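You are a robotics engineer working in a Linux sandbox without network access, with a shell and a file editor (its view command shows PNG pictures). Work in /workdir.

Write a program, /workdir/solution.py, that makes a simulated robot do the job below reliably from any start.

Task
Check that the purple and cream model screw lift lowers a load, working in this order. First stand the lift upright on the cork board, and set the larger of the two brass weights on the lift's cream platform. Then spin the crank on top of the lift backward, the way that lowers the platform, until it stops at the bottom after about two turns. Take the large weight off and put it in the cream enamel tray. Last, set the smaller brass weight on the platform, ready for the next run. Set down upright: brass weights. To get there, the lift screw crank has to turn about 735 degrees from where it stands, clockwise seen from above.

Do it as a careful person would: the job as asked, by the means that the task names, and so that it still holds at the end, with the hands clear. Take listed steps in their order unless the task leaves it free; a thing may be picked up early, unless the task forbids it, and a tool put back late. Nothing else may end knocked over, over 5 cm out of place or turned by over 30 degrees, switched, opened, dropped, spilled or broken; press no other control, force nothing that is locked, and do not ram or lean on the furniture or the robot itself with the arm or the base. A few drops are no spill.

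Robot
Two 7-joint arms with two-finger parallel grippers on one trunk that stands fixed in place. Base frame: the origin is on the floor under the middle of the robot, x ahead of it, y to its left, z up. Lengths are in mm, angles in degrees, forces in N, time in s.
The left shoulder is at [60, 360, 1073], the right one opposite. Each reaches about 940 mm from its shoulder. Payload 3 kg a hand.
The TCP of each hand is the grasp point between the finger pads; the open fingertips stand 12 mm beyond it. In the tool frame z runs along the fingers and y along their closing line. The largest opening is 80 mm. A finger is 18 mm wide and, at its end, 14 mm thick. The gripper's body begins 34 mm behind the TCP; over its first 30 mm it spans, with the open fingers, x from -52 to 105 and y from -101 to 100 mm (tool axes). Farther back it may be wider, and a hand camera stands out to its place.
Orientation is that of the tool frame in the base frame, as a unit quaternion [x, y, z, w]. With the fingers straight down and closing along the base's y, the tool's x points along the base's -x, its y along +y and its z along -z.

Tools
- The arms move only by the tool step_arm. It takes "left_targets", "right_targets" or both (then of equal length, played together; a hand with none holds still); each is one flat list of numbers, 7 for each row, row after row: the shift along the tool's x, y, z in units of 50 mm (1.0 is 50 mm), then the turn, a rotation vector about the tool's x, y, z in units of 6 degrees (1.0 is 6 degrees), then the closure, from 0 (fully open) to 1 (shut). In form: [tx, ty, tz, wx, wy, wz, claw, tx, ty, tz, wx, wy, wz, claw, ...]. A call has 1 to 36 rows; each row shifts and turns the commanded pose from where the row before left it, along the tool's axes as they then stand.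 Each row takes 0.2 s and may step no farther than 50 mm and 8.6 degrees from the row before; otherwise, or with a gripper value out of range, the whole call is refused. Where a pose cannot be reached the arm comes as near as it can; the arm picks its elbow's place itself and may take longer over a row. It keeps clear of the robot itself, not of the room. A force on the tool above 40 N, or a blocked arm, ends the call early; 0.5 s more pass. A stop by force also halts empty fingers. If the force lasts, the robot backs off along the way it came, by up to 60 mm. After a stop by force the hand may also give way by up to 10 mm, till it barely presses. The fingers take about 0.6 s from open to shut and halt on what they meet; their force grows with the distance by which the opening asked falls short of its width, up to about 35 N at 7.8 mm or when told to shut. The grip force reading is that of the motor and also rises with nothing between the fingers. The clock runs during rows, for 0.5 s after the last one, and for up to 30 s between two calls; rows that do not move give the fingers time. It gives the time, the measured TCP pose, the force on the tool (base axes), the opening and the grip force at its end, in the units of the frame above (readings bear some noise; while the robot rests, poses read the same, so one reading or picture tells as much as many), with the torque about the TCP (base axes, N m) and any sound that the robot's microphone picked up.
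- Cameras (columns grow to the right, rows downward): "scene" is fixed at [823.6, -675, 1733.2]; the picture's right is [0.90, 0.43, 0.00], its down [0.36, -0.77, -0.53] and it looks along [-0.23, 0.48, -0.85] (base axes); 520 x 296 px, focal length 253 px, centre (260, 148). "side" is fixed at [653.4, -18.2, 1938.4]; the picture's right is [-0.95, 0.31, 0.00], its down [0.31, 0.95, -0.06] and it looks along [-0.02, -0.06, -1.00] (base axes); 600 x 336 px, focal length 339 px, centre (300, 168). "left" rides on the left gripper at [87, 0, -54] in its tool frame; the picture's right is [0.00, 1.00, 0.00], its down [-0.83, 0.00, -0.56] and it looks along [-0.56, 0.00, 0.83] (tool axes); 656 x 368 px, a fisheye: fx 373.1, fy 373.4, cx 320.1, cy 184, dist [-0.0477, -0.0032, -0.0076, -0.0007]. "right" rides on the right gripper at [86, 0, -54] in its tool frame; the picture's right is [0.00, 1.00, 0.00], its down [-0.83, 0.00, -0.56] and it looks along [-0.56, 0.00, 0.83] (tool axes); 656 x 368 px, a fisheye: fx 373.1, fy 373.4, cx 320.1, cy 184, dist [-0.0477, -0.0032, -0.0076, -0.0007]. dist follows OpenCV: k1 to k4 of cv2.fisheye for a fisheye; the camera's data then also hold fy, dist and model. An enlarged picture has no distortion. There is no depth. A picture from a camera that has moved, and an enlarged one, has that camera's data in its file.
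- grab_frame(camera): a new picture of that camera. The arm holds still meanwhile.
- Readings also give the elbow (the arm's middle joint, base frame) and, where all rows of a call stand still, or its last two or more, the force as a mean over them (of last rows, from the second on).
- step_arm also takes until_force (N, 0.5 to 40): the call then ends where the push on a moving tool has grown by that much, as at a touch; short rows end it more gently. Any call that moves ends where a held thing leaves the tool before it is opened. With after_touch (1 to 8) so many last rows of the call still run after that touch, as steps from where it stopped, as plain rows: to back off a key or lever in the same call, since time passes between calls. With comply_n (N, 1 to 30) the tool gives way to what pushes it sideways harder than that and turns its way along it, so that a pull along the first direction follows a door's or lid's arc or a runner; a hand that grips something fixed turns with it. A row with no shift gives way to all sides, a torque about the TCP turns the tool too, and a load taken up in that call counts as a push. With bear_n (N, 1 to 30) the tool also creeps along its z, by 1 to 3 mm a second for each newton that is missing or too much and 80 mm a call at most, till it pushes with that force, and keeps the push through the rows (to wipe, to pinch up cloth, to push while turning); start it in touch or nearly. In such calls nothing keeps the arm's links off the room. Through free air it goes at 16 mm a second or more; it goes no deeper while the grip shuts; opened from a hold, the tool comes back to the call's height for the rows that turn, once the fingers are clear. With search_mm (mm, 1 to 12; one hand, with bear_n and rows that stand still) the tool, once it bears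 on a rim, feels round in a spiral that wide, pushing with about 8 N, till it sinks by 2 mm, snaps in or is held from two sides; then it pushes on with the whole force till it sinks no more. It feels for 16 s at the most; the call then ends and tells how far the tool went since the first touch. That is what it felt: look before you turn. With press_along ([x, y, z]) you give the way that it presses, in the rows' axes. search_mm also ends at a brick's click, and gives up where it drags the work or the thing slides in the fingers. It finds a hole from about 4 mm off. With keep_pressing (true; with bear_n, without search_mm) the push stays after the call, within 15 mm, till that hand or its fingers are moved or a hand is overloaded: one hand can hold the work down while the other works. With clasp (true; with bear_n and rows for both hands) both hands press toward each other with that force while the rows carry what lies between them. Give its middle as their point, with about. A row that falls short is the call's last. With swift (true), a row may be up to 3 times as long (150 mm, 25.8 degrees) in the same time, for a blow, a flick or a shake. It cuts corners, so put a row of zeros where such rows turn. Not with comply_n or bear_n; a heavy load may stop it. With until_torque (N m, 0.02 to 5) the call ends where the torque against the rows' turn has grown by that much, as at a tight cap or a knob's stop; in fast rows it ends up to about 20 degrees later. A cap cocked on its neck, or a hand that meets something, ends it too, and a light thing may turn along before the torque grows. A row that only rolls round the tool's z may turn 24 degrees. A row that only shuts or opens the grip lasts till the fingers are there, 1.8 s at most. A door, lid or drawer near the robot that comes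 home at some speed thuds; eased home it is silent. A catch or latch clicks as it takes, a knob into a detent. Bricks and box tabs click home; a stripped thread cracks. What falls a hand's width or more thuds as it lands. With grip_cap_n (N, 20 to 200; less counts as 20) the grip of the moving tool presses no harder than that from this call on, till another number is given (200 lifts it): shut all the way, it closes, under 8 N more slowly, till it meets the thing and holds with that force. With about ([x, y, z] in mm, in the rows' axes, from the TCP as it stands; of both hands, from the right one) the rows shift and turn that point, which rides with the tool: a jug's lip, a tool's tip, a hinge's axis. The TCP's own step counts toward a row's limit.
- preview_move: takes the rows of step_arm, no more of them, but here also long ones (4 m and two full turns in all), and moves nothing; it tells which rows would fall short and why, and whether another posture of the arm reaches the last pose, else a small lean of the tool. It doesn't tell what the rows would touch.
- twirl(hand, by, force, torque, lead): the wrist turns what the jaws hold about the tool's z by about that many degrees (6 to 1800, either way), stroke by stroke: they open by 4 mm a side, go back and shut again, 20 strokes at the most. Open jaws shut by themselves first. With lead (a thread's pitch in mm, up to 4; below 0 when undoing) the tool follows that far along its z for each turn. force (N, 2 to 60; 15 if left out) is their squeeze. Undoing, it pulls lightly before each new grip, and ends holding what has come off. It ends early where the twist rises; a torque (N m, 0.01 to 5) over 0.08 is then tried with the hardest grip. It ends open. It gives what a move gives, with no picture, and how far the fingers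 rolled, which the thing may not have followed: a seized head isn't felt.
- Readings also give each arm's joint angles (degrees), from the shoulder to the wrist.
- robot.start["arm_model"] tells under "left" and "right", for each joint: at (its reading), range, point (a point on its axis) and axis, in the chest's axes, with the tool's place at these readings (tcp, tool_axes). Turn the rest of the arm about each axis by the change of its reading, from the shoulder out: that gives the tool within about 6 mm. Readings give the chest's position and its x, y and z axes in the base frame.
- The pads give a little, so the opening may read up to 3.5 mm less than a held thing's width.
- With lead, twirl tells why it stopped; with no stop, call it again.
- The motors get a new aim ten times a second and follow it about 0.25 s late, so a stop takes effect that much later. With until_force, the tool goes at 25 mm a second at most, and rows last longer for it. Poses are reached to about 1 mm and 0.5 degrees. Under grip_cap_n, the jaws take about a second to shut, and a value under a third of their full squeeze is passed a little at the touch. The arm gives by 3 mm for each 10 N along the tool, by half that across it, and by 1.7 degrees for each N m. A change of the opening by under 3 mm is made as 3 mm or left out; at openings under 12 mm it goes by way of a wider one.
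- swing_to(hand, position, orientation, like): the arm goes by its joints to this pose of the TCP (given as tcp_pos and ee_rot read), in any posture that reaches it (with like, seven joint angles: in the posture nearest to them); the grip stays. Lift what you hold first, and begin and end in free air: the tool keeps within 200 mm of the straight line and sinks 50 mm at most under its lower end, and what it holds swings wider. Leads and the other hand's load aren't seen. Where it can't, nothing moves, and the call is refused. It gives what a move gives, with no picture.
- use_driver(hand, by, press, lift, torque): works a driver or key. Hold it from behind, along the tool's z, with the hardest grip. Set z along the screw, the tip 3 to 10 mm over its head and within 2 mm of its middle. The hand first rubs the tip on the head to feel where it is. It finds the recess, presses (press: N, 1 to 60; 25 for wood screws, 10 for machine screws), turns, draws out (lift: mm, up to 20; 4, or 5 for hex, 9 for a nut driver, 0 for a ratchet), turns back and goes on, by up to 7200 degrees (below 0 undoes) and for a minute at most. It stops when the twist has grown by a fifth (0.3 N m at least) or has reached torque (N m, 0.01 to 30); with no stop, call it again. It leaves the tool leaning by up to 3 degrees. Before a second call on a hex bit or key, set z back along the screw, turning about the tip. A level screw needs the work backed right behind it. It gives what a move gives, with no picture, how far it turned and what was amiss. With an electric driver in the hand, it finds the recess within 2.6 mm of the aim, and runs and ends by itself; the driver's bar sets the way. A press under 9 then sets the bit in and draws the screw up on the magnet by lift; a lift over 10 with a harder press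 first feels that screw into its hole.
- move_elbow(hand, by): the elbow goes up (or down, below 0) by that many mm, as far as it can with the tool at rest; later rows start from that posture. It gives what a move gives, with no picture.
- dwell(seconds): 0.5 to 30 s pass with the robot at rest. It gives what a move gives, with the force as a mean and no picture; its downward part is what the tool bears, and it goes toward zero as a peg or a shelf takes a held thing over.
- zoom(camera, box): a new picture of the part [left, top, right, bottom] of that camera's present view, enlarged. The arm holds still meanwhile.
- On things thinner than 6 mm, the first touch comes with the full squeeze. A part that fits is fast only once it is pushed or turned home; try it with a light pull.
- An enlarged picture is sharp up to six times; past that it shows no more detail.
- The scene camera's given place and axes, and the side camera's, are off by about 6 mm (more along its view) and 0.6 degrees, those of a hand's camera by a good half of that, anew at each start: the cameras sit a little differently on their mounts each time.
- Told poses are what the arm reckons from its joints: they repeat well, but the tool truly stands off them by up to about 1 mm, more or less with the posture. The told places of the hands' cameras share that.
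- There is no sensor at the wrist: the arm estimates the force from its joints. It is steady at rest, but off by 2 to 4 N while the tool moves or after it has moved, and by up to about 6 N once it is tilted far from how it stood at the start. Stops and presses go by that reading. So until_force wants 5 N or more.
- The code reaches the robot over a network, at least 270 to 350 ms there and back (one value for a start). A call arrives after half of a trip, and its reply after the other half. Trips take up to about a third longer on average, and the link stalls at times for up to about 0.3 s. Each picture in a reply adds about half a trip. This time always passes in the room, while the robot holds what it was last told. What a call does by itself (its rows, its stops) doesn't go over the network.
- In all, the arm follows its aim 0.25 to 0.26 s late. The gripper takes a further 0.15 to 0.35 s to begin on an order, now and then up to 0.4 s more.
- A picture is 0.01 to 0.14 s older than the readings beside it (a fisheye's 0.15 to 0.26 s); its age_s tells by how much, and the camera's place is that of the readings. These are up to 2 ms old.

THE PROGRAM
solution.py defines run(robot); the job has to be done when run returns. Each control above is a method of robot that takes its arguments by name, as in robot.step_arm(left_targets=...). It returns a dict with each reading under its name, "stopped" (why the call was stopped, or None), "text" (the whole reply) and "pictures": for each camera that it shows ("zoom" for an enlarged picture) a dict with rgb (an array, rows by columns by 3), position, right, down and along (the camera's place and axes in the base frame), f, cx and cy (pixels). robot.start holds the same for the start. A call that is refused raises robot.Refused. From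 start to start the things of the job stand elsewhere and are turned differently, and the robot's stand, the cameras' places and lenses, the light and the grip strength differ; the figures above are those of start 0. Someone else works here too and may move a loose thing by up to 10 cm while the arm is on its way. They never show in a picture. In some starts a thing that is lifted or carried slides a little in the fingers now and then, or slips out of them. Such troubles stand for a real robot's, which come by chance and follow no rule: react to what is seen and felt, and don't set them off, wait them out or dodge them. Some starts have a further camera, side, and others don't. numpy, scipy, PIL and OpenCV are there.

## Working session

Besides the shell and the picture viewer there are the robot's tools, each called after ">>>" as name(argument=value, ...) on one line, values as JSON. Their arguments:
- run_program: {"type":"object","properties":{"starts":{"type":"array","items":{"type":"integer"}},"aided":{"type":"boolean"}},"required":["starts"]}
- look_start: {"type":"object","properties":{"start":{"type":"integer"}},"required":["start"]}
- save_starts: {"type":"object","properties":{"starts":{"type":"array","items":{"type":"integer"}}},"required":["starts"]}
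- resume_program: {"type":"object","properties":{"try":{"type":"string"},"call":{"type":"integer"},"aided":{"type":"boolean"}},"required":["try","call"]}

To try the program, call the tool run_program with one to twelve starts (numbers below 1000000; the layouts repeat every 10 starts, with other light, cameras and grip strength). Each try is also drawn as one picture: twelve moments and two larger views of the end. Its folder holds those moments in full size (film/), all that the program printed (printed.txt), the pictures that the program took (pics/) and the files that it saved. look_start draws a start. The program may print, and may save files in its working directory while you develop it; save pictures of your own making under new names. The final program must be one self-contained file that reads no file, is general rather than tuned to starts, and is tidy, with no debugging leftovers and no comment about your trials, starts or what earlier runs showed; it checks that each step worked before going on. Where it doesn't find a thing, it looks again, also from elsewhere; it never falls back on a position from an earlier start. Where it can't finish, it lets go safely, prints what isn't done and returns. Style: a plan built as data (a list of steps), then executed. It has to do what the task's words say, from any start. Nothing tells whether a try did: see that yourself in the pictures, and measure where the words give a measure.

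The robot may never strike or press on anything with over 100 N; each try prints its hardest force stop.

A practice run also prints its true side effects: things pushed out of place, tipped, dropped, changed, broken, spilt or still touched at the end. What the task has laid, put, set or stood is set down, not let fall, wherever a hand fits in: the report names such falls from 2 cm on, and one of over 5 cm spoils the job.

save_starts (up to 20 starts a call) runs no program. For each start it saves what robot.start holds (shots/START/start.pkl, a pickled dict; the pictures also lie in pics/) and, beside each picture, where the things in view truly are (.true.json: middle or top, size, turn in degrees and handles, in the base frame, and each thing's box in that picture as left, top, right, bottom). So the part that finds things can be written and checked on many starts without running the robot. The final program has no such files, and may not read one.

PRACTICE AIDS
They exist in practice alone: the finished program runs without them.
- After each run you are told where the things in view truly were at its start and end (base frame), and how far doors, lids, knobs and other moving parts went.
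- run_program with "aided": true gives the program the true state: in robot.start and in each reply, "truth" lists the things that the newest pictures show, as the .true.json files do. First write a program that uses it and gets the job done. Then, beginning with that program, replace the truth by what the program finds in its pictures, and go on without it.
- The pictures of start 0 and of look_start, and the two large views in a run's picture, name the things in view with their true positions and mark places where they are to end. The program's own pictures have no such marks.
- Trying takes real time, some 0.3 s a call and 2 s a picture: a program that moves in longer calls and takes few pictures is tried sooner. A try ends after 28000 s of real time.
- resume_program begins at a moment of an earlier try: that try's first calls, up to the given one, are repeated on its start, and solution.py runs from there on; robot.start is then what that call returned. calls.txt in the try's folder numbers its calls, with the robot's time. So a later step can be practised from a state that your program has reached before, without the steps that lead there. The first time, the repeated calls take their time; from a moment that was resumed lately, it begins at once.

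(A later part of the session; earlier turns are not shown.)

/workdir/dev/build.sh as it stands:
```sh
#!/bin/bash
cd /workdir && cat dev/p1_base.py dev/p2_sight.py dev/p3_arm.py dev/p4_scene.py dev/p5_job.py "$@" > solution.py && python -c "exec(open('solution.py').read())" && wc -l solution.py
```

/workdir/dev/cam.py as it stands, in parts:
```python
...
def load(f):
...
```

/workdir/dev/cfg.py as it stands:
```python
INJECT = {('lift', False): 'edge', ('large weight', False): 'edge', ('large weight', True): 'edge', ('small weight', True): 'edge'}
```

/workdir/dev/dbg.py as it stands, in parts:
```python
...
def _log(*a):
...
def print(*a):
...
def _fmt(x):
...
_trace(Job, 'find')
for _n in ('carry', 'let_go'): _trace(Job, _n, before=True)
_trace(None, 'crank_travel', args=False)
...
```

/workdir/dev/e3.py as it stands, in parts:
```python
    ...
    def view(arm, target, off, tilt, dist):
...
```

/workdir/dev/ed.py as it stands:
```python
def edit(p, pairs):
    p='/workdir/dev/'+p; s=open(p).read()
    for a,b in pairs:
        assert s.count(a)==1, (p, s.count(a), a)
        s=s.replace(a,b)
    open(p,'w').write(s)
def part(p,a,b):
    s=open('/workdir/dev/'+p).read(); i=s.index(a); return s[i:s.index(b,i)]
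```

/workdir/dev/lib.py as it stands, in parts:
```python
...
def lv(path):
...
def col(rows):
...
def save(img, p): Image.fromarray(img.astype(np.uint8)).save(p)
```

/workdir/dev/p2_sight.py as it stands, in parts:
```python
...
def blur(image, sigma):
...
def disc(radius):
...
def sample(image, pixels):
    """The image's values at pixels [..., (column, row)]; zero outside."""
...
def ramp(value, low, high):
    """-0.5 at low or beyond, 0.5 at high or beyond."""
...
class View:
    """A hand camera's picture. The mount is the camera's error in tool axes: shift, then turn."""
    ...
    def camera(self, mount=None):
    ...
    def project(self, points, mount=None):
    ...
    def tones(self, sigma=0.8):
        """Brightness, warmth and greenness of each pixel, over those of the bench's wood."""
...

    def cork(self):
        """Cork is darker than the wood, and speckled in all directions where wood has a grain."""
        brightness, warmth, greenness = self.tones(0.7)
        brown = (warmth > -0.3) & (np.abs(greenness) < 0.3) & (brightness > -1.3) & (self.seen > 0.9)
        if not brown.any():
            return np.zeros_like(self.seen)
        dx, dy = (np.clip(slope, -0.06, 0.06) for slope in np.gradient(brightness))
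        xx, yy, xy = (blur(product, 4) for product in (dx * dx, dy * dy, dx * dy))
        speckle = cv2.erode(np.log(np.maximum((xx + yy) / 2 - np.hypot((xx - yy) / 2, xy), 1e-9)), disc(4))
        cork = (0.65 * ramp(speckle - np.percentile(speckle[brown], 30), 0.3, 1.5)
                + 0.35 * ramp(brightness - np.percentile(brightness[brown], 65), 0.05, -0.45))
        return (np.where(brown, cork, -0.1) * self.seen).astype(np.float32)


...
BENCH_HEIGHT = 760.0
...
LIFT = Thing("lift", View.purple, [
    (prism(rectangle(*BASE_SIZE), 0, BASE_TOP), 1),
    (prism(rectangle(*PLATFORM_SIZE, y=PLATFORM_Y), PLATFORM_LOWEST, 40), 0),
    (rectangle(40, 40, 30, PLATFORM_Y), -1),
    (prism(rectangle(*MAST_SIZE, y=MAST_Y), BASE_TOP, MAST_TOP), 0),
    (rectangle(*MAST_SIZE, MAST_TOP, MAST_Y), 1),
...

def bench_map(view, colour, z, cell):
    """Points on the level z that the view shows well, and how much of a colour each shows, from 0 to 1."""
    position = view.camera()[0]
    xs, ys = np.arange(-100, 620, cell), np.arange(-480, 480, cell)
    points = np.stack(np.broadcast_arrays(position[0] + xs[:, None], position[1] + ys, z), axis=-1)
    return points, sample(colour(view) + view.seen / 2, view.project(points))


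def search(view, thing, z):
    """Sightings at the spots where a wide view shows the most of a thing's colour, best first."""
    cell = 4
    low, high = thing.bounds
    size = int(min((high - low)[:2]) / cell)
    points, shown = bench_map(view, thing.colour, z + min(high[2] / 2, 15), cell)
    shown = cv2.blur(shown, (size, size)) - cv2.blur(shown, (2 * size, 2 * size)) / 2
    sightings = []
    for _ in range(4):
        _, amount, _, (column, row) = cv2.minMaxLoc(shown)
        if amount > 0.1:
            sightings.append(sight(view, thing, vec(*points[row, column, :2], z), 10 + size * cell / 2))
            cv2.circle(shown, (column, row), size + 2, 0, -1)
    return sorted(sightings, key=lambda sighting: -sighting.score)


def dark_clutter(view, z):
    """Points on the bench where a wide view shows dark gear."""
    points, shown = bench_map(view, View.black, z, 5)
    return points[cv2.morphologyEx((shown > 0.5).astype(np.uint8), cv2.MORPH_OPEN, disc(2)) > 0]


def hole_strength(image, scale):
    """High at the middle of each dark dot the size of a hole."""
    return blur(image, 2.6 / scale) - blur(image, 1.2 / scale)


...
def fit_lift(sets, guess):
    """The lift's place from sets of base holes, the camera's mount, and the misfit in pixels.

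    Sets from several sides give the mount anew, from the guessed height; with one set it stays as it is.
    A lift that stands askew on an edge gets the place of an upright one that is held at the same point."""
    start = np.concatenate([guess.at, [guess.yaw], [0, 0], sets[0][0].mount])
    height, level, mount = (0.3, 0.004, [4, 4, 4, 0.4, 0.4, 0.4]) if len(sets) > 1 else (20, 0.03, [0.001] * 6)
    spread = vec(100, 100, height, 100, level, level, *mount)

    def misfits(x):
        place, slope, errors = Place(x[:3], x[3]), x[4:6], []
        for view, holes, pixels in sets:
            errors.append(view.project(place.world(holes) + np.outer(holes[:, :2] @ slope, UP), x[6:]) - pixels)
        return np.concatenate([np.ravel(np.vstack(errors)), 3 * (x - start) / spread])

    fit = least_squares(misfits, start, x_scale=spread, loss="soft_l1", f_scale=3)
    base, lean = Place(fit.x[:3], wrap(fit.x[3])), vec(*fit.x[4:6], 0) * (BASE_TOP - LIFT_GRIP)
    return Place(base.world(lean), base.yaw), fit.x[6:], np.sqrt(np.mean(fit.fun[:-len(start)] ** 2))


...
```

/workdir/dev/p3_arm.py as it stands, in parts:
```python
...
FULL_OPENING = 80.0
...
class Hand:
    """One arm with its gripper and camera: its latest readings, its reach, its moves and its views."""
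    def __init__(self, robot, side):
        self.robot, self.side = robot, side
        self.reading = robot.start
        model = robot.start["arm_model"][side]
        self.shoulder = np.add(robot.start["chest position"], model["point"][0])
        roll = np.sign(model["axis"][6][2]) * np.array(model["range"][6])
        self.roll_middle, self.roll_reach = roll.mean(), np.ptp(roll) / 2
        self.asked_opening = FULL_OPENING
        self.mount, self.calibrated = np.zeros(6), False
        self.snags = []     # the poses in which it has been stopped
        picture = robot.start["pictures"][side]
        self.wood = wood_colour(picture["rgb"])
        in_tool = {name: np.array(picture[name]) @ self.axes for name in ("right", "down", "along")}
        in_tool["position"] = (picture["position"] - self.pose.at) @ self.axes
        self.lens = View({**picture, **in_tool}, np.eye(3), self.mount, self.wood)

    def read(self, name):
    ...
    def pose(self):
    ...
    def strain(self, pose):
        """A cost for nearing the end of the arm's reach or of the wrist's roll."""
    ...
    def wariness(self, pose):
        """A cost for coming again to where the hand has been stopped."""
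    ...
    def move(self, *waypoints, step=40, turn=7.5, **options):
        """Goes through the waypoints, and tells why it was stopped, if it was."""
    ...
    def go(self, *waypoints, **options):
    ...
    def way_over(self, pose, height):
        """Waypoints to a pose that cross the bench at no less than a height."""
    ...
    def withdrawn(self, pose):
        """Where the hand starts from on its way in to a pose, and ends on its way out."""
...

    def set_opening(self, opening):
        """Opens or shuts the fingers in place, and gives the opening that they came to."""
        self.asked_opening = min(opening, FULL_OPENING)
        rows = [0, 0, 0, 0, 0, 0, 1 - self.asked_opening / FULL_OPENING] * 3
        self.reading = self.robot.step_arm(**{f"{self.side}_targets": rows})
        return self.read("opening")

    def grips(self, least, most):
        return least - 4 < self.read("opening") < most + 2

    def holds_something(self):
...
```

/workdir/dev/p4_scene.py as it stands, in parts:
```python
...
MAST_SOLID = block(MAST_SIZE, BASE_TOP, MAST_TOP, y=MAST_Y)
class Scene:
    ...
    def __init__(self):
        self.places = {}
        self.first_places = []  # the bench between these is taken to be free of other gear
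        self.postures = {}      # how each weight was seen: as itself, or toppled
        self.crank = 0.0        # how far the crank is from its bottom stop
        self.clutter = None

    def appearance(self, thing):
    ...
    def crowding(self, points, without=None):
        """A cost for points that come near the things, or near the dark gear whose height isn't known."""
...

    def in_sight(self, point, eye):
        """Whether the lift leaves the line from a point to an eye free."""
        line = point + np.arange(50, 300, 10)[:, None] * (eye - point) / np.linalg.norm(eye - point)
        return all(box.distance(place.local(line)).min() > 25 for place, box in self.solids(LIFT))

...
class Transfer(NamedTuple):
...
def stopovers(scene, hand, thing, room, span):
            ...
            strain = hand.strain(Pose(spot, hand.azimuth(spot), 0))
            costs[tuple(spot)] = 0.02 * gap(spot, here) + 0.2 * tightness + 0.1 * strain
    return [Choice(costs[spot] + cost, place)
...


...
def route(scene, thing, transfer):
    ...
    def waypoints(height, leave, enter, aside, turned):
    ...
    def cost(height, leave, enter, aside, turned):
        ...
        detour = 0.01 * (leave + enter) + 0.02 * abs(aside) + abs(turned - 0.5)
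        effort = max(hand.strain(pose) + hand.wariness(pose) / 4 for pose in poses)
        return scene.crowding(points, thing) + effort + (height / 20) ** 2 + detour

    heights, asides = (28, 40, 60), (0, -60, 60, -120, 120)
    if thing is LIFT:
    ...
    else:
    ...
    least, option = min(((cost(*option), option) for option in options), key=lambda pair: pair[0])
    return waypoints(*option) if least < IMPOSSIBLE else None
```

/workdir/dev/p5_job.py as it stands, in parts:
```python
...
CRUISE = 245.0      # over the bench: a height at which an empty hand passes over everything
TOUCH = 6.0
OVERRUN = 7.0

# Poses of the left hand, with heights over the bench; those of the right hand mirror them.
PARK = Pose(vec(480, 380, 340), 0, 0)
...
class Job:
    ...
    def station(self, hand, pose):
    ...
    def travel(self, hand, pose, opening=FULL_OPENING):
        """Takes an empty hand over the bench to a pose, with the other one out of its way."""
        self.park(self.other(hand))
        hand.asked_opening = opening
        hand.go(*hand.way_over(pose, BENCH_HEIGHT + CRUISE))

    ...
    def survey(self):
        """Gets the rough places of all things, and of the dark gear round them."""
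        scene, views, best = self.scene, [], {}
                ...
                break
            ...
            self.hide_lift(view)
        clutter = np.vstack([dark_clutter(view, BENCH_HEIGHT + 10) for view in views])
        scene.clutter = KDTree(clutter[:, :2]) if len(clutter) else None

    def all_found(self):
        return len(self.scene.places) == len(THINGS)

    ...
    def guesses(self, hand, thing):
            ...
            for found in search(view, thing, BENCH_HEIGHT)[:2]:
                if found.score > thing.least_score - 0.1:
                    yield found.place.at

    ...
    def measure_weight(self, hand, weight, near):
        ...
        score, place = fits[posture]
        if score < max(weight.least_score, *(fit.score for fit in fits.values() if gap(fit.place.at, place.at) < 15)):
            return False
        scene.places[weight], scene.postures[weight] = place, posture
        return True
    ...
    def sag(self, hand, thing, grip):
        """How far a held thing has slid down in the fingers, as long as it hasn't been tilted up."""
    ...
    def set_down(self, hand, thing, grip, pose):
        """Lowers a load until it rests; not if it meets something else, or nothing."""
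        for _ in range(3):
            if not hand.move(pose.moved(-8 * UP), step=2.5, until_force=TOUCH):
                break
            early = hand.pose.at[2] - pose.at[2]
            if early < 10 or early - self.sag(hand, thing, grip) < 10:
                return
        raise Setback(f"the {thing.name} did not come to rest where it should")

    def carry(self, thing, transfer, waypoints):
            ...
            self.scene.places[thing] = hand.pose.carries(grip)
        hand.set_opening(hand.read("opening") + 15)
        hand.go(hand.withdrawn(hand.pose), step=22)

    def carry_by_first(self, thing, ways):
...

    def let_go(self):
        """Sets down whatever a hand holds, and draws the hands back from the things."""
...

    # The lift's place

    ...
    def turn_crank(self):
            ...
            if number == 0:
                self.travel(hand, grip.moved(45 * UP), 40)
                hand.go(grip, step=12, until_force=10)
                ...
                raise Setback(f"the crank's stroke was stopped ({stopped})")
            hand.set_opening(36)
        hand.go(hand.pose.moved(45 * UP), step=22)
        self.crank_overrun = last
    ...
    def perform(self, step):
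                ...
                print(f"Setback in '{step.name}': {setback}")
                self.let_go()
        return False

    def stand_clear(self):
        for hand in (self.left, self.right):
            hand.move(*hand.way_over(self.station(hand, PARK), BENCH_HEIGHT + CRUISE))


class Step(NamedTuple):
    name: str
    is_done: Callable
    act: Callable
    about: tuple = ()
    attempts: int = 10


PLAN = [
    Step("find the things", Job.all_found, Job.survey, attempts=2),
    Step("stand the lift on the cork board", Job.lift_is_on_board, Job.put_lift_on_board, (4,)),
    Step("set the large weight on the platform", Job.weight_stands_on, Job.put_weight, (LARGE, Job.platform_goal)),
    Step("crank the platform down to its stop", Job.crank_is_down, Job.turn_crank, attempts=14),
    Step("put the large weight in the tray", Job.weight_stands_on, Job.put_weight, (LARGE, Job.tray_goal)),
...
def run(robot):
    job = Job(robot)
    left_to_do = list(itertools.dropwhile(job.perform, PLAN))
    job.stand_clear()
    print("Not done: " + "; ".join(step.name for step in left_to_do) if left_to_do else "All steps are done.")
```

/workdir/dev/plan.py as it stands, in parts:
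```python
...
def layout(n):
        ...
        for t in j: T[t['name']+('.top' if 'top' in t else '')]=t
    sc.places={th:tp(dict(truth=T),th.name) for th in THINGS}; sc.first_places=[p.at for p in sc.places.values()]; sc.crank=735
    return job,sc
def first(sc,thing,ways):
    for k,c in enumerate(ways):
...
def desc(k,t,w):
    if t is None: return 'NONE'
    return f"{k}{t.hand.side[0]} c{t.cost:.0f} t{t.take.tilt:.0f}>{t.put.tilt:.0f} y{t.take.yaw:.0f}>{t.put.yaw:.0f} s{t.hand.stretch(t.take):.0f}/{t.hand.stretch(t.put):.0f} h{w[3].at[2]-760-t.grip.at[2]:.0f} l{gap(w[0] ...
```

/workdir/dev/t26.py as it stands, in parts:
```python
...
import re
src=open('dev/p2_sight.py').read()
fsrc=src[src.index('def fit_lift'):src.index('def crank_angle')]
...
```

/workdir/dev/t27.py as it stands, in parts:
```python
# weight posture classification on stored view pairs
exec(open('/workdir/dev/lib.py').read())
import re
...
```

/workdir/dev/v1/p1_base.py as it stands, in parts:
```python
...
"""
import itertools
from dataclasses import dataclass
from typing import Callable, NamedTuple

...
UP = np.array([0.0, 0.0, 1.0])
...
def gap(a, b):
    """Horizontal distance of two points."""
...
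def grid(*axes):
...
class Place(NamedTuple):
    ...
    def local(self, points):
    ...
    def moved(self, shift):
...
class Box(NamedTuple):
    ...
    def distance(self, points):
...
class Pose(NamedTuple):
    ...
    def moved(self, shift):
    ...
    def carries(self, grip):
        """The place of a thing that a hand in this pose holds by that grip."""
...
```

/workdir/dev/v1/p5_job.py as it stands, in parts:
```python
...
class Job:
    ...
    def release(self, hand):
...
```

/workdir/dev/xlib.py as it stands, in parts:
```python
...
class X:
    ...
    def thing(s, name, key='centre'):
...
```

```bash
cd /workdir; cat > /tmp/e.py <<'E'
exec(open('dev/ed.py').read())
edit('p1_base.py', [('import itertools\nfrom dataclasses','import itertools\nfrom contextlib import suppress\nfrom dataclasses')])
edit('p2_sight.py', [
('(20, 0.03, [0.001] * 6)','(20, 0.06, [0.001] * 6)'),
('''    def cork(self):''','''    def wooden(self):
        brightness, warmth, _ = self.tones()
        return np.minimum(ramp(brightness, -0.6, -0.3), ramp(np.abs(warmth), 0.5, 0.3)) * self.seen

    def cork(self):'''),
('''def dark_clutter(view, z):
    """Points on the bench where a wide view shows dark gear."""
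    points, shown = bench_map(view, View.black, z, 5)
    return points[cv2.morphologyEx((shown > 0.5).astype(np.uint8), cv2.MORPH_OPEN, disc(2)) > 0]
''','''def patches(view, colour, z, radius):
    """Points on the level z, as x and y, where a wide view shows patches of a colour of at least that radius."""
    points, shown = bench_map(view, colour, z, 5)
    return points[cv2.morphologyEx((shown > 0.5).astype(np.uint8), cv2.MORPH_OPEN, disc(radius // 5)) > 0, :2]
'''),
])
edit('p3_arm.py', [
('''        self.asked_opening = FULL_OPENING
        self.mount''','''        self.asked_opening = self.free_opening = FULL_OPENING
        self.posture = self.read("joint angles")
        self.mount'''),
('''    def set_opening(self, opening):''','''    def swing(self, pose):
        """Goes to a pose by the joints, in a posture like the one that the arm began in."""
        self.reading = self.robot.swing_to(hand=self.side, position=pose.at.tolist(), like=list(self.posture),
                                           orientation=Rotation.from_matrix(pose.axes).as_quat().tolist())

    def set_opening(self, opening):'''),
('''    def grips(self, least, most):''','''    def release(self):
        """Opens the fingers as wide as they came in."""
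        self.set_opening(self.free_opening)

    def grips(self, least, most):'''),
])
edit('p4_scene.py', [
('''        self.clutter = None
''','''        self.clutter = None     # the dark gear
        self.outline = None     # the part of the bench's top that has been seen
'''),
('''    def in_sight(self, point, eye):''','''    def brink(self, point):
        """A cost for having a thing near the bench's edge."""
        inside = cv2.pointPolygonTest(self.outline, (float(point[0]), float(point[1])), True)
        return 0.15 * np.clip(80 - inside, 0, 120)

    def in_sight(self, point, eye):'''),
('''0.02 * gap(spot, here) + 0.2 * tightness + 0.1 * strain''','''0.02 * gap(spot, here) + 0.2 * tightness + 0.1 * strain + scene.brink(spot)'''),
('''        effort = max(hand.strain(pose) + hand.wariness(pose) / 4 for pose in poses)
        return scene.crowding(points, thing) + effort + (height / 20) ** 2 + detour
''','''        effort = max(hand.strain(pose) + hand.wariness(pose) / 4 for pose in poses)
        risk = max(scene.brink(pose.carries(grip).at) for pose in poses) + (height / 20) ** 2
        return scene.crowding(points, thing) + effort + risk + detour
'''),
])
edit('p5_job.py', [
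('''OVERRUN = 7.0
''','''OVERRUN = 7.0
RANGE = 960.0       # from its shoulder, of what a hand can look at closely
'''),
('''        hand.asked_opening = opening
''','''        hand.asked_opening = hand.free_opening = opening
'''),
('''"""Gets the rough places of all things, and of the dark gear round them."""''','''"""Gets the rough places of all things, of the dark gear round them, and of the bench's edges."""'''),
('''        clutter = np.vstack([dark_clutter(view, BENCH_HEIGHT + 10) for view in views])
        scene.clutter = KDTree(clutter[:, :2]) if len(clutter) else None
''','''        clutter = np.vstack([patches(view, View.black, BENCH_HEIGHT + 10, 10) for view in views])
        top = [patches(view, View.wooden, BENCH_HEIGHT, 20) for view in views] + [at[:2] for at in scene.first_places]
        scene.clutter = KDTree(clutter) if len(clutter) else None
        scene.outline = cv2.convexHull(np.vstack(top).astype(np.float32))
'''),
('''                if found.score > thing.least_score - 0.1:
''','''                if found.score > thing.least_score - 0.1 and gap(found.place.at, hand.shoulder) < RANGE:
'''),
('''        if score < max(weight.least_score, *(fit.score for fit in fits.values() if gap(fit.place.at, place.at) < 15)):
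            return False
''','''        rivals = [fit.score for fit in fits.values() if gap(fit.place.at, place.at) < 15]
        in_mast = MAST_SOLID.distance(scene.places[LIFT].local(place.at + 15 * UP)) < 4
        if in_mast or score < max(weight.least_score, *rivals):
            return False
'''),
('''        for _ in range(3):
            if not hand.move(pose.moved(-8 * UP), step=2.5, until_force=TOUCH):
                break
            early = hand.pose.at[2] - pose.at[2]
            if early < 10 or early - self.sag(hand, thing, grip) < 10:
                return
''','''        slack = 25 if thing is LIFT else 10     # the lift may hang askew
        for _ in range(3):
            if not hand.move(pose.moved(-8 * UP), step=2.5, until_force=TOUCH):
                break
            early = hand.pose.at[2] - pose.at[2]
            if early < 10 or early - self.sag(hand, thing, grip) < slack:
                return
'''),
('''        hand.set_opening(hand.read("opening") + 15)
        hand.go(hand.withdrawn(hand.pose), step=22)
''','''        hand.release()
        hand.go(hand.withdrawn(hand.pose), step=22)
'''),
(part('p5_job.py','    def let_go(self):',"    # The lift's place"),'''    def stand_clear(self):
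        """Sets down whatever a hand holds, and takes both hands away from the things."""
        for hand in sorted((self.left, self.right), key=lambda hand: hand.pose.at[2]):
            park, cruise = self.station(hand, PARK), BENCH_HEIGHT + CRUISE
            if hand.asked_opening == 0:
                hand.set_opening(0)
            if hand.holds_something():
                hand.move(hand.pose.moved(-90 * UP), step=2.5, until_force=TOUCH)
                hand.release()
            if hand.pose.at[2] < cruise - 10:
                hand.move(hand.withdrawn(hand.pose), step=22)
            if hand.move(*hand.way_over(park, cruise)) and hand.pose.at[2] > cruise - 10:
                with suppress(self.robot.Refused):
                    hand.swing(park)

'''),
('''                self.let_go()
        return False

    def stand_clear(self):
        for hand in (self.left, self.right):
            hand.move(*hand.way_over(self.station(hand, PARK), BENCH_HEIGHT + CRUISE))
''','''                self.stand_clear()
        return False
'''),
('''            hand.set_opening(36)
''','''            hand.release()
'''),
('''self.travel(hand, grip.moved(45 * UP), 40)''','''self.travel(hand, grip.moved(45 * UP), 38)'''),
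('''    left_to_do = list(itertools.dropwhile(job.perform, PLAN))
    job.stand_clear()
''','''    try:
        left_to_do = list(itertools.dropwhile(job.perform, PLAN))
    finally:
        job.stand_clear()
'''),
])
edit('dbg.py',[("('carry', 'let_go')","('carry', 'stand_clear')")])
edit('plan.py',[("sc.crank=735\n","sc.crank=735\n    o=pickle.load(open('/workdir/tmp/outlines.pkl','rb')); sc.outline=o[n%10]\n")])
E
python /tmp/e.py; cat > dev/t28.py <<'E'
exec(open('/workdir/dev/lib.py').read())
ims=[]; O={}
for run in sorted(glob.glob('runs/00[79]_start*')):
    vs=[lv(p)[0] for p in sorted(glob.glob(run+'/c[0-9][0-9][0-9].pkl'))[:2]]
    pts=np.vstack([patches(v,View.wooden,760,20) for v in vs]); hull=cv2.convexHull(pts.astype(np.float32)); O[int(run.split('start')[1])%10]=hull
    xs,ys=np.arange(300,1100,4.),np.arange(-700,700,4.); P=np.stack(np.broadcast_arrays(xs[:,None],ys,760.),-1)
    im=np.where((ys<0)[None,:,None],sample(vs[0].image,vs[0].project(P)),sample(vs[1].image,vs[1].project(P))).astype(np.uint8).copy()
    cv2.polylines(im,[np.int32((hull[:,0,::-1]-[-700,300])/4)],True,(0,255,0),1); cv2.putText(im,run[5:],(3,12),0,0.4,(255,255,255)); ims.append(im)
save(col([np.hstack(ims[i:i+4]) for i in range(0,len(ims),4)]),'/tmp/o.png'); pickle.dump(O,open('tmp/outlines.pkl','wb')); print(sorted(O))
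E
python dev/t28.py
```

```text
[0, 1, 2, 3, 4, 5, 6, 7, 8, 9]
```

View /tmp/o.png

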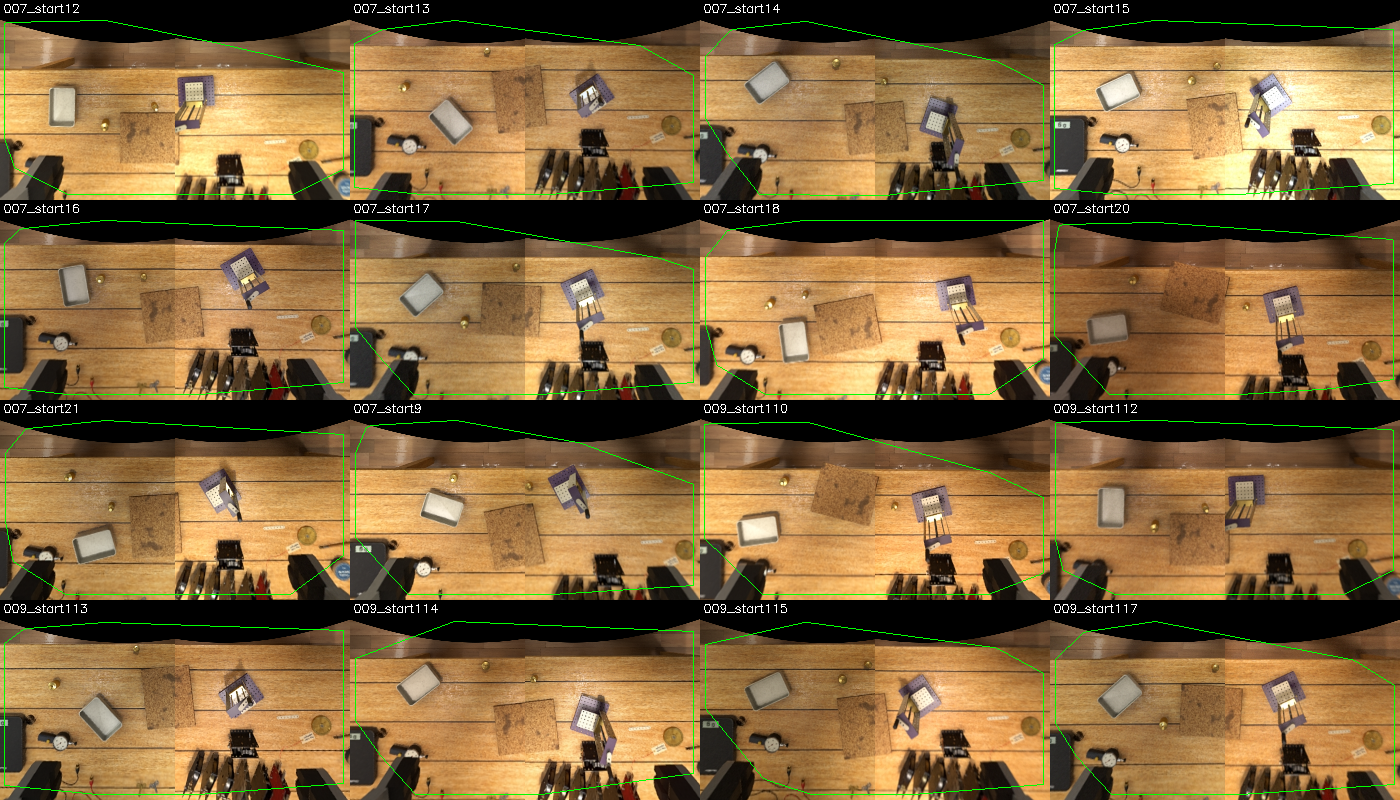

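```bash
cd /workdir; cat > /tmp/e.py <<'E'
exec(open('dev/ed.py').read())
edit('p2_sight.py', [
(part('p2_sight.py','    def wooden(self):','    def cork(self):'),''),
(part('p2_sight.py','def bench_map(','def search('),'''def bench_points(view, z, cell):
    """The points on the level z that the view shows well, in rows of the same x."""
    position = view.camera()[0]
    xs, ys = np.arange(-100, 620, cell), np.arange(-480, 480, cell)
    return np.stack(np.broadcast_arrays(position[0] + xs[:, None], position[1] + ys, z), axis=-1)


def bench_map(view, colour, z, cell):
    """Points on the level z, and how much of a colour each shows, from 0 to 1."""
    points = bench_points(view, z, cell)
    return points, sample(colour(view) + view.seen / 2, view.project(points))


'''),
(part('p2_sight.py','def patches(','def hole_strength('),'''def dark_clutter(view):
    """Points on the bench, as x and y, where a wide view shows dark gear."""
    points, shown = bench_map(view, View.black, BENCH_HEIGHT + 10, 5)
    return points[cv2.morphologyEx((shown > 0.5).astype(np.uint8), cv2.MORPH_OPEN, disc(2)) > 0, :2]


def bench_edge(view):
    """The x of the bench's near edge: where a wide view steps from the floor to the lighter, warmer wood."""
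    points, band = bench_points(view, BENCH_HEIGHT, 5)[:80], 5
    brightness, warmth, _ = view.tones()
    tone, seen = (cv2.blur(sample(image, view.project(points)), (1, band))
                  for image in (brightness + warmth, view.seen))
    steps = np.clip(tone[band:] - tone[:-band], -0.5, 0.5) * (seen[band:] * seen[:-band] > 0.99)
    return points[steps.sum(axis=1).argmax() + band // 2, 0, 0]


'''),
])
edit('p4_scene.py', [
('''        self.outline = None     # the part of the bench's top that has been seen
''','''        self.edge = 0.0         # the x of the bench's near edge
'''),
('''        inside = cv2.pointPolygonTest(self.outline, (float(point[0]), float(point[1])), True)
        return 0.15 * np.clip(80 - inside, 0, 120)
''','''        return 0.15 * np.clip(self.edge + 80 - point[0], 0, 120)
'''),
])
edit('p5_job.py', [
("bench's edges.","bench's edge."),
(part('p5_job.py','        clutter = np.vstack([patches','    def all_found'),'''        clutter = np.vstack([dark_clutter(view) for view in views])
        scene.clutter = KDTree(clutter) if len(clutter) else None
        scene.edge = min(bench_edge(view) for view in views)

'''),
])
edit('plan.py',[("sc.outline=o","sc.edge=o")])
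E
python /tmp/e.py; cat > dev/t28.py <<'E'
exec(open('/workdir/dev/lib.py').read())
O={}
for run in sorted(glob.glob('runs/00[789]_start*'),key=lambda r:r[-1]):
    vs=[lv(p)[0] for p in sorted(glob.glob(run+'/c[0-9][0-9][0-9].pkl'))[:2]]
    e=[bench_edge(v) for v in vs]; O[int(run.split('start')[1])%10]=min(e); print(run[5:],np.round(e),end='; ')
pickle.dump(O,open('tmp/outlines.pkl','wb'))
E
python dev/t28.py; echo; sed -i 's/ e{gap(w\[-1\].at,w\[-2\].at):.0f}"/ e{gap(w[-1].at,w[-2].at):.0f} minx{min(p.carries(t.grip).at[0] for p in w):.0f}"/' dev/plan.py; python dev/t16.py
```

```text
009_start110 [573. 574.]; 008_start100 [568. 568.]; 007_start20 [563. 573.]; 007_start21 [529. 524.]; 008_start102 [573. 573.]; 009_start112 [573. 569.]; 007_start12 [574. 574.]; 009_start113 [483. 488.]; 007_start13 [490. 488.]; 007_start14 [519. 530.]; 009_start114 [529. 522.]; 008_start104 [524. 525.]; 009_start115 [484. 489.]; 007_start15 [493. 488.]; 007_start16 [484. 483.]; 009_start117 [534. 527.]; 007_start17 [528. 519.]; 008_start107 [523. 514.]; 007_start18 [523. 523.]; 007_start9 [574. 568.]; 
0 0l c10 t7>7 y-76>-19 s587/619 h40 l0 e0 minx675 yaw-19 m26 knob0 work1 3s
    0r c12 t27>27 y-0>69 s415/518 h28 l0 e70 minx619 3s | 0r c21 t27>27 y69>-7 s521/600 h40 l70 e0 minx645 3s | 0r c14 t27>27 y10>69 s645/521 h40 l70 e70 minx526 3s |
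1 0l c17 t28>28 y31>-9 s432/632 h28 l0 e0 minx661 yaw-9 m27 knob30 work8 3s
    0r c13 t27>27 y-6>80 s402/646 h40 l0 e70 minx602 3s | 0r c23 t27>27 y80>3 s648/649 h40 l70 e0 minx770 2s | 0r c14 t27>27 y9>80 s516/648 h28 l0 e70 minx717 3s |
2 0l c39 t42>42 y-87>-22 s550/683 h28 l0 e0 minx660 yaw-22 m14 knob50 work17 2s
    0r c15 t27>27 y6>33 s583/657 h40 l0 e70 minx785 2s | 0r c27 t27>27 y65>73 s682/575 h40 l70 e0 minx717 3s | 0r c18 t27>27 y-1>33 s569/660 h40 l0 e70 minx720 2s |
3 0l c12 t-21>-21 y-55>-182 s596/533 h28 l0 e0 minx676 yaw-362 m31 knob5 work4 3s
    0r c12 t27>27 y-11>87 s444/570 h28 l70 e70 minx569 4s | 0r c22 t27>27 y87>-31 s573/569 h40 l70 e0 minx673 3s | 0r c13 t27>27 y25>87 s344/573 h28 l0 e70 minx497 3s |
4 0l c26 t42>42 y-19>-74 s491/671 h28 l0 e0 minx762 yaw-74 m20 knob50 work11 3s
    0r c10 t27>27 y22>18 s390/638 h28 l0 e70 minx554 2s | 0r c20 t27>27 y14>22 s641/434 h40 l70 e0 minx630 3s | 0r c12 t27>27 y36>18 s531/640 h28 l0 e70 minx614 2s |
5 0l c21 t14>14 y-145>-7 s639/652 h28 l0 e0 minx678 yaw-7 m26 knob35 work11 4s
    0r c14 t27>27 y34>83 s453/662 h28 l0 e70 minx613 3s | 0r c24 t27>27 y83>6 s664/453 h40 l70 e0 minx657 3s | 0r c16 t27>27 y33>83 s448/664 h28 l0 e70 minx556 2s |
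6 0l c16 t42>42 y-59>-74 s381/640 h28 l0 e0 minx574 yaw-74 m30 knob35 work7 4s
    0r c12 t27>27 y-41>18 s433/600 h28 l0 e70 minx612 3s | 0r c22 t27>27 y14>80 s604/498 h40 l70 e0 minx636 3s | 0r c11 t27>27 y23>18 s445/603 h28 l0 e70 minx604 2s |
7 0l c13 t14>14 y-65>-6 s505/630 h28 l0 e0 minx653 yaw-6 m27 knob15 work5 3s
    0r c12 t27>27 y9>85 s574/604 h28 l0 e70 minx727 3s | 0r c22 t27>27 y81>23 s601/468 h40 l70 e0 minx667 2s | 0r c14 t27>27 y32>85 s446/606 h28 l0 e70 minx560 2s |
8 0l c20 t42>42 y-79>-62 s539/673 h28 l0 e0 minx669 yaw-62 m24 knob35 work7 3s
    0r c10 t27>27 y-5>27 s503/600 h40 l0 e70 minx710 3s | 0r c28 t22>22 y31>-57 s614/679 h40 l70 e0 minx720 2s | 0r c12 t27>27 y7>27 s471/603 h28 l0 e70 minx674 2s |
9 0l c30 t42>42 y28>-68 s399/684 h28 l0 e0 minx644 yaw-68 m16 knob50 work9 3s
    0r c9 t27>27 y8>22 s409/633 h28 l0 e70 minx608 3s | 0r c19 t27>27 y22>-1 s636/518 h40 l70 e0 minx728 2s | 0r c11 t27>27 y33>22 s538/636 h28 l0 e70 minx637 2s |
```

```bash
cd /workdir; cat > /tmp/e.py <<'E'
exec(open('dev/ed.py').read())
edit('p4_scene.py', [
(part('p4_scene.py','    heights, asides = (28','    return waypoints(*option)'),'''    legs = [0] if thing is LIFT else [0, 70]
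    options = grid((28, 40, 60), legs, legs, (0, -40, 40, -80, 80, -120, 120), (0.5, 0.1, 0.9))
    least, option = min(((cost(*option), option) for option in options), key=lambda pair: pair[0])
'''),
])
E
python /tmp/e.py; sed -i 's/Pool(5)/Pool(2)/' dev/t16.py; python dev/t16.py
```

```text
0 0l c10 t7>7 y-76>-19 s587/619 h40 l0 e0 minx675 yaw-19 m26 knob0 work1 2s
    0r c12 t27>27 y-0>69 s415/518 h28 l0 e70 minx619 3s | 0r c21 t27>27 y69>-7 s521/600 h40 l70 e0 minx645 3s | 0r c14 t27>27 y10>69 s645/521 h40 l70 e70 minx566 3s |
1 0l c17 t28>28 y31>-9 s432/632 h28 l0 e0 minx661 yaw-9 m27 knob30 work8 1s
    0r c13 t27>27 y-6>80 s402/646 h40 l0 e70 minx602 3s | 0r c23 t27>27 y80>3 s648/649 h40 l70 e0 minx770 2s | 0r c14 t27>27 y9>80 s516/648 h28 l0 e70 minx717 2s |
2 0l c39 t42>42 y-87>-22 s550/683 h28 l0 e0 minx660 yaw-22 m14 knob50 work17 1s
    0r c15 t27>27 y6>33 s583/657 h40 l0 e70 minx785 2s | 0r c27 t27>27 y65>73 s682/575 h40 l70 e0 minx717 3s | 0r c18 t27>27 y-1>33 s569/660 h40 l0 e70 minx720 2s |
3 0l c12 t-21>-21 y-55>-182 s596/533 h28 l0 e0 minx676 yaw-362 m31 knob5 work4 1s
    0r c12 t27>27 y-11>87 s444/570 h28 l70 e70 minx569 4s | 0r c22 t27>27 y87>-31 s573/569 h40 l70 e0 minx673 3s | 0r c13 t27>27 y25>87 s344/573 h28 l0 e70 minx497 3s |
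4 0l c26 t42>42 y-19>-74 s491/671 h28 l0 e0 minx762 yaw-74 m20 knob50 work11 1s
    0r c10 t27>27 y22>18 s390/638 h28 l0 e70 minx554 3s | 0r c20 t27>27 y14>22 s641/434 h40 l70 e0 minx630 3s | 0r c12 t27>27 y36>18 s531/640 h28 l0 e70 minx614 2s |
5 0l c21 t14>14 y-145>-7 s639/652 h28 l0 e0 minx678 yaw-7 m26 knob35 work11 1s
    0r c14 t27>27 y34>83 s453/662 h28 l0 e70 minx613 3s | 0r c24 t27>27 y83>6 s664/453 h40 l70 e0 minx657 3s | 0r c16 t27>27 y33>83 s448/664 h28 l0 e70 minx556 3s |
6 0l c16 t42>42 y-59>-74 s381/640 h28 l0 e0 minx574 yaw-74 m30 knob35 work7 2s
    0r c12 t27>27 y-41>18 s433/600 h28 l0 e70 minx612 3s | 0r c22 t27>27 y14>80 s604/498 h40 l70 e0 minx636 3s | 0r c11 t27>27 y23>18 s445/603 h28 l0 e70 minx604 2s |
7 0l c13 t14>14 y-65>-6 s505/630 h28 l0 e0 minx653 yaw-6 m27 knob15 work5 1s
    0r c12 t27>27 y9>85 s574/604 h28 l0 e70 minx727 3s | 0r c22 t27>27 y81>23 s601/468 h40 l70 e0 minx667 3s | 0r c14 t27>27 y32>85 s446/606 h28 l0 e70 minx560 3s |
8 0l c20 t42>42 y-79>-62 s539/673 h28 l0 e0 minx669 yaw-62 m24 knob35 work7 1s
    0r c10 t27>27 y-5>27 s503/600 h28 l70 e70 minx602 3s | 0r c28 t22>22 y31>-57 s614/679 h40 l70 e0 minx720 2s | 0r c12 t27>27 y7>27 s471/603 h28 l0 e70 minx674 2s |
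9 0l c30 t42>42 y28>-68 s399/684 h28 l0 e0 minx644 yaw-68 m16 knob50 work9 1s
    0r c9 t27>27 y8>22 s409/633 h28 l0 e70 minx608 3s | 0r c19 t27>27 y22>-1 s636/518 h40 l70 e0 minx728 3s | 0r c11 t27>27 y33>22 s538/636 h28 l0 e70 minx637 2s |
```

```bash
cd /workdir; cat >> dev/dbg.py <<'E'
_move = Hand.move
def _move2(self, *w, **k):
    r = _move(self, *w, **k)
    if r == 'out of reach': _log('   SHORT', self.side, _fmt(self.pose), 'aim', _fmt(w[-1]), np.round(self.read('joint angles')), self.reading['text'][:300].replace('\n', ' | '))
    return r
Hand.move = _move2
E
dev/build.sh dev/dbg.py dev/inj.py dev/cfg.py
```

```text
1525 solution.py
```

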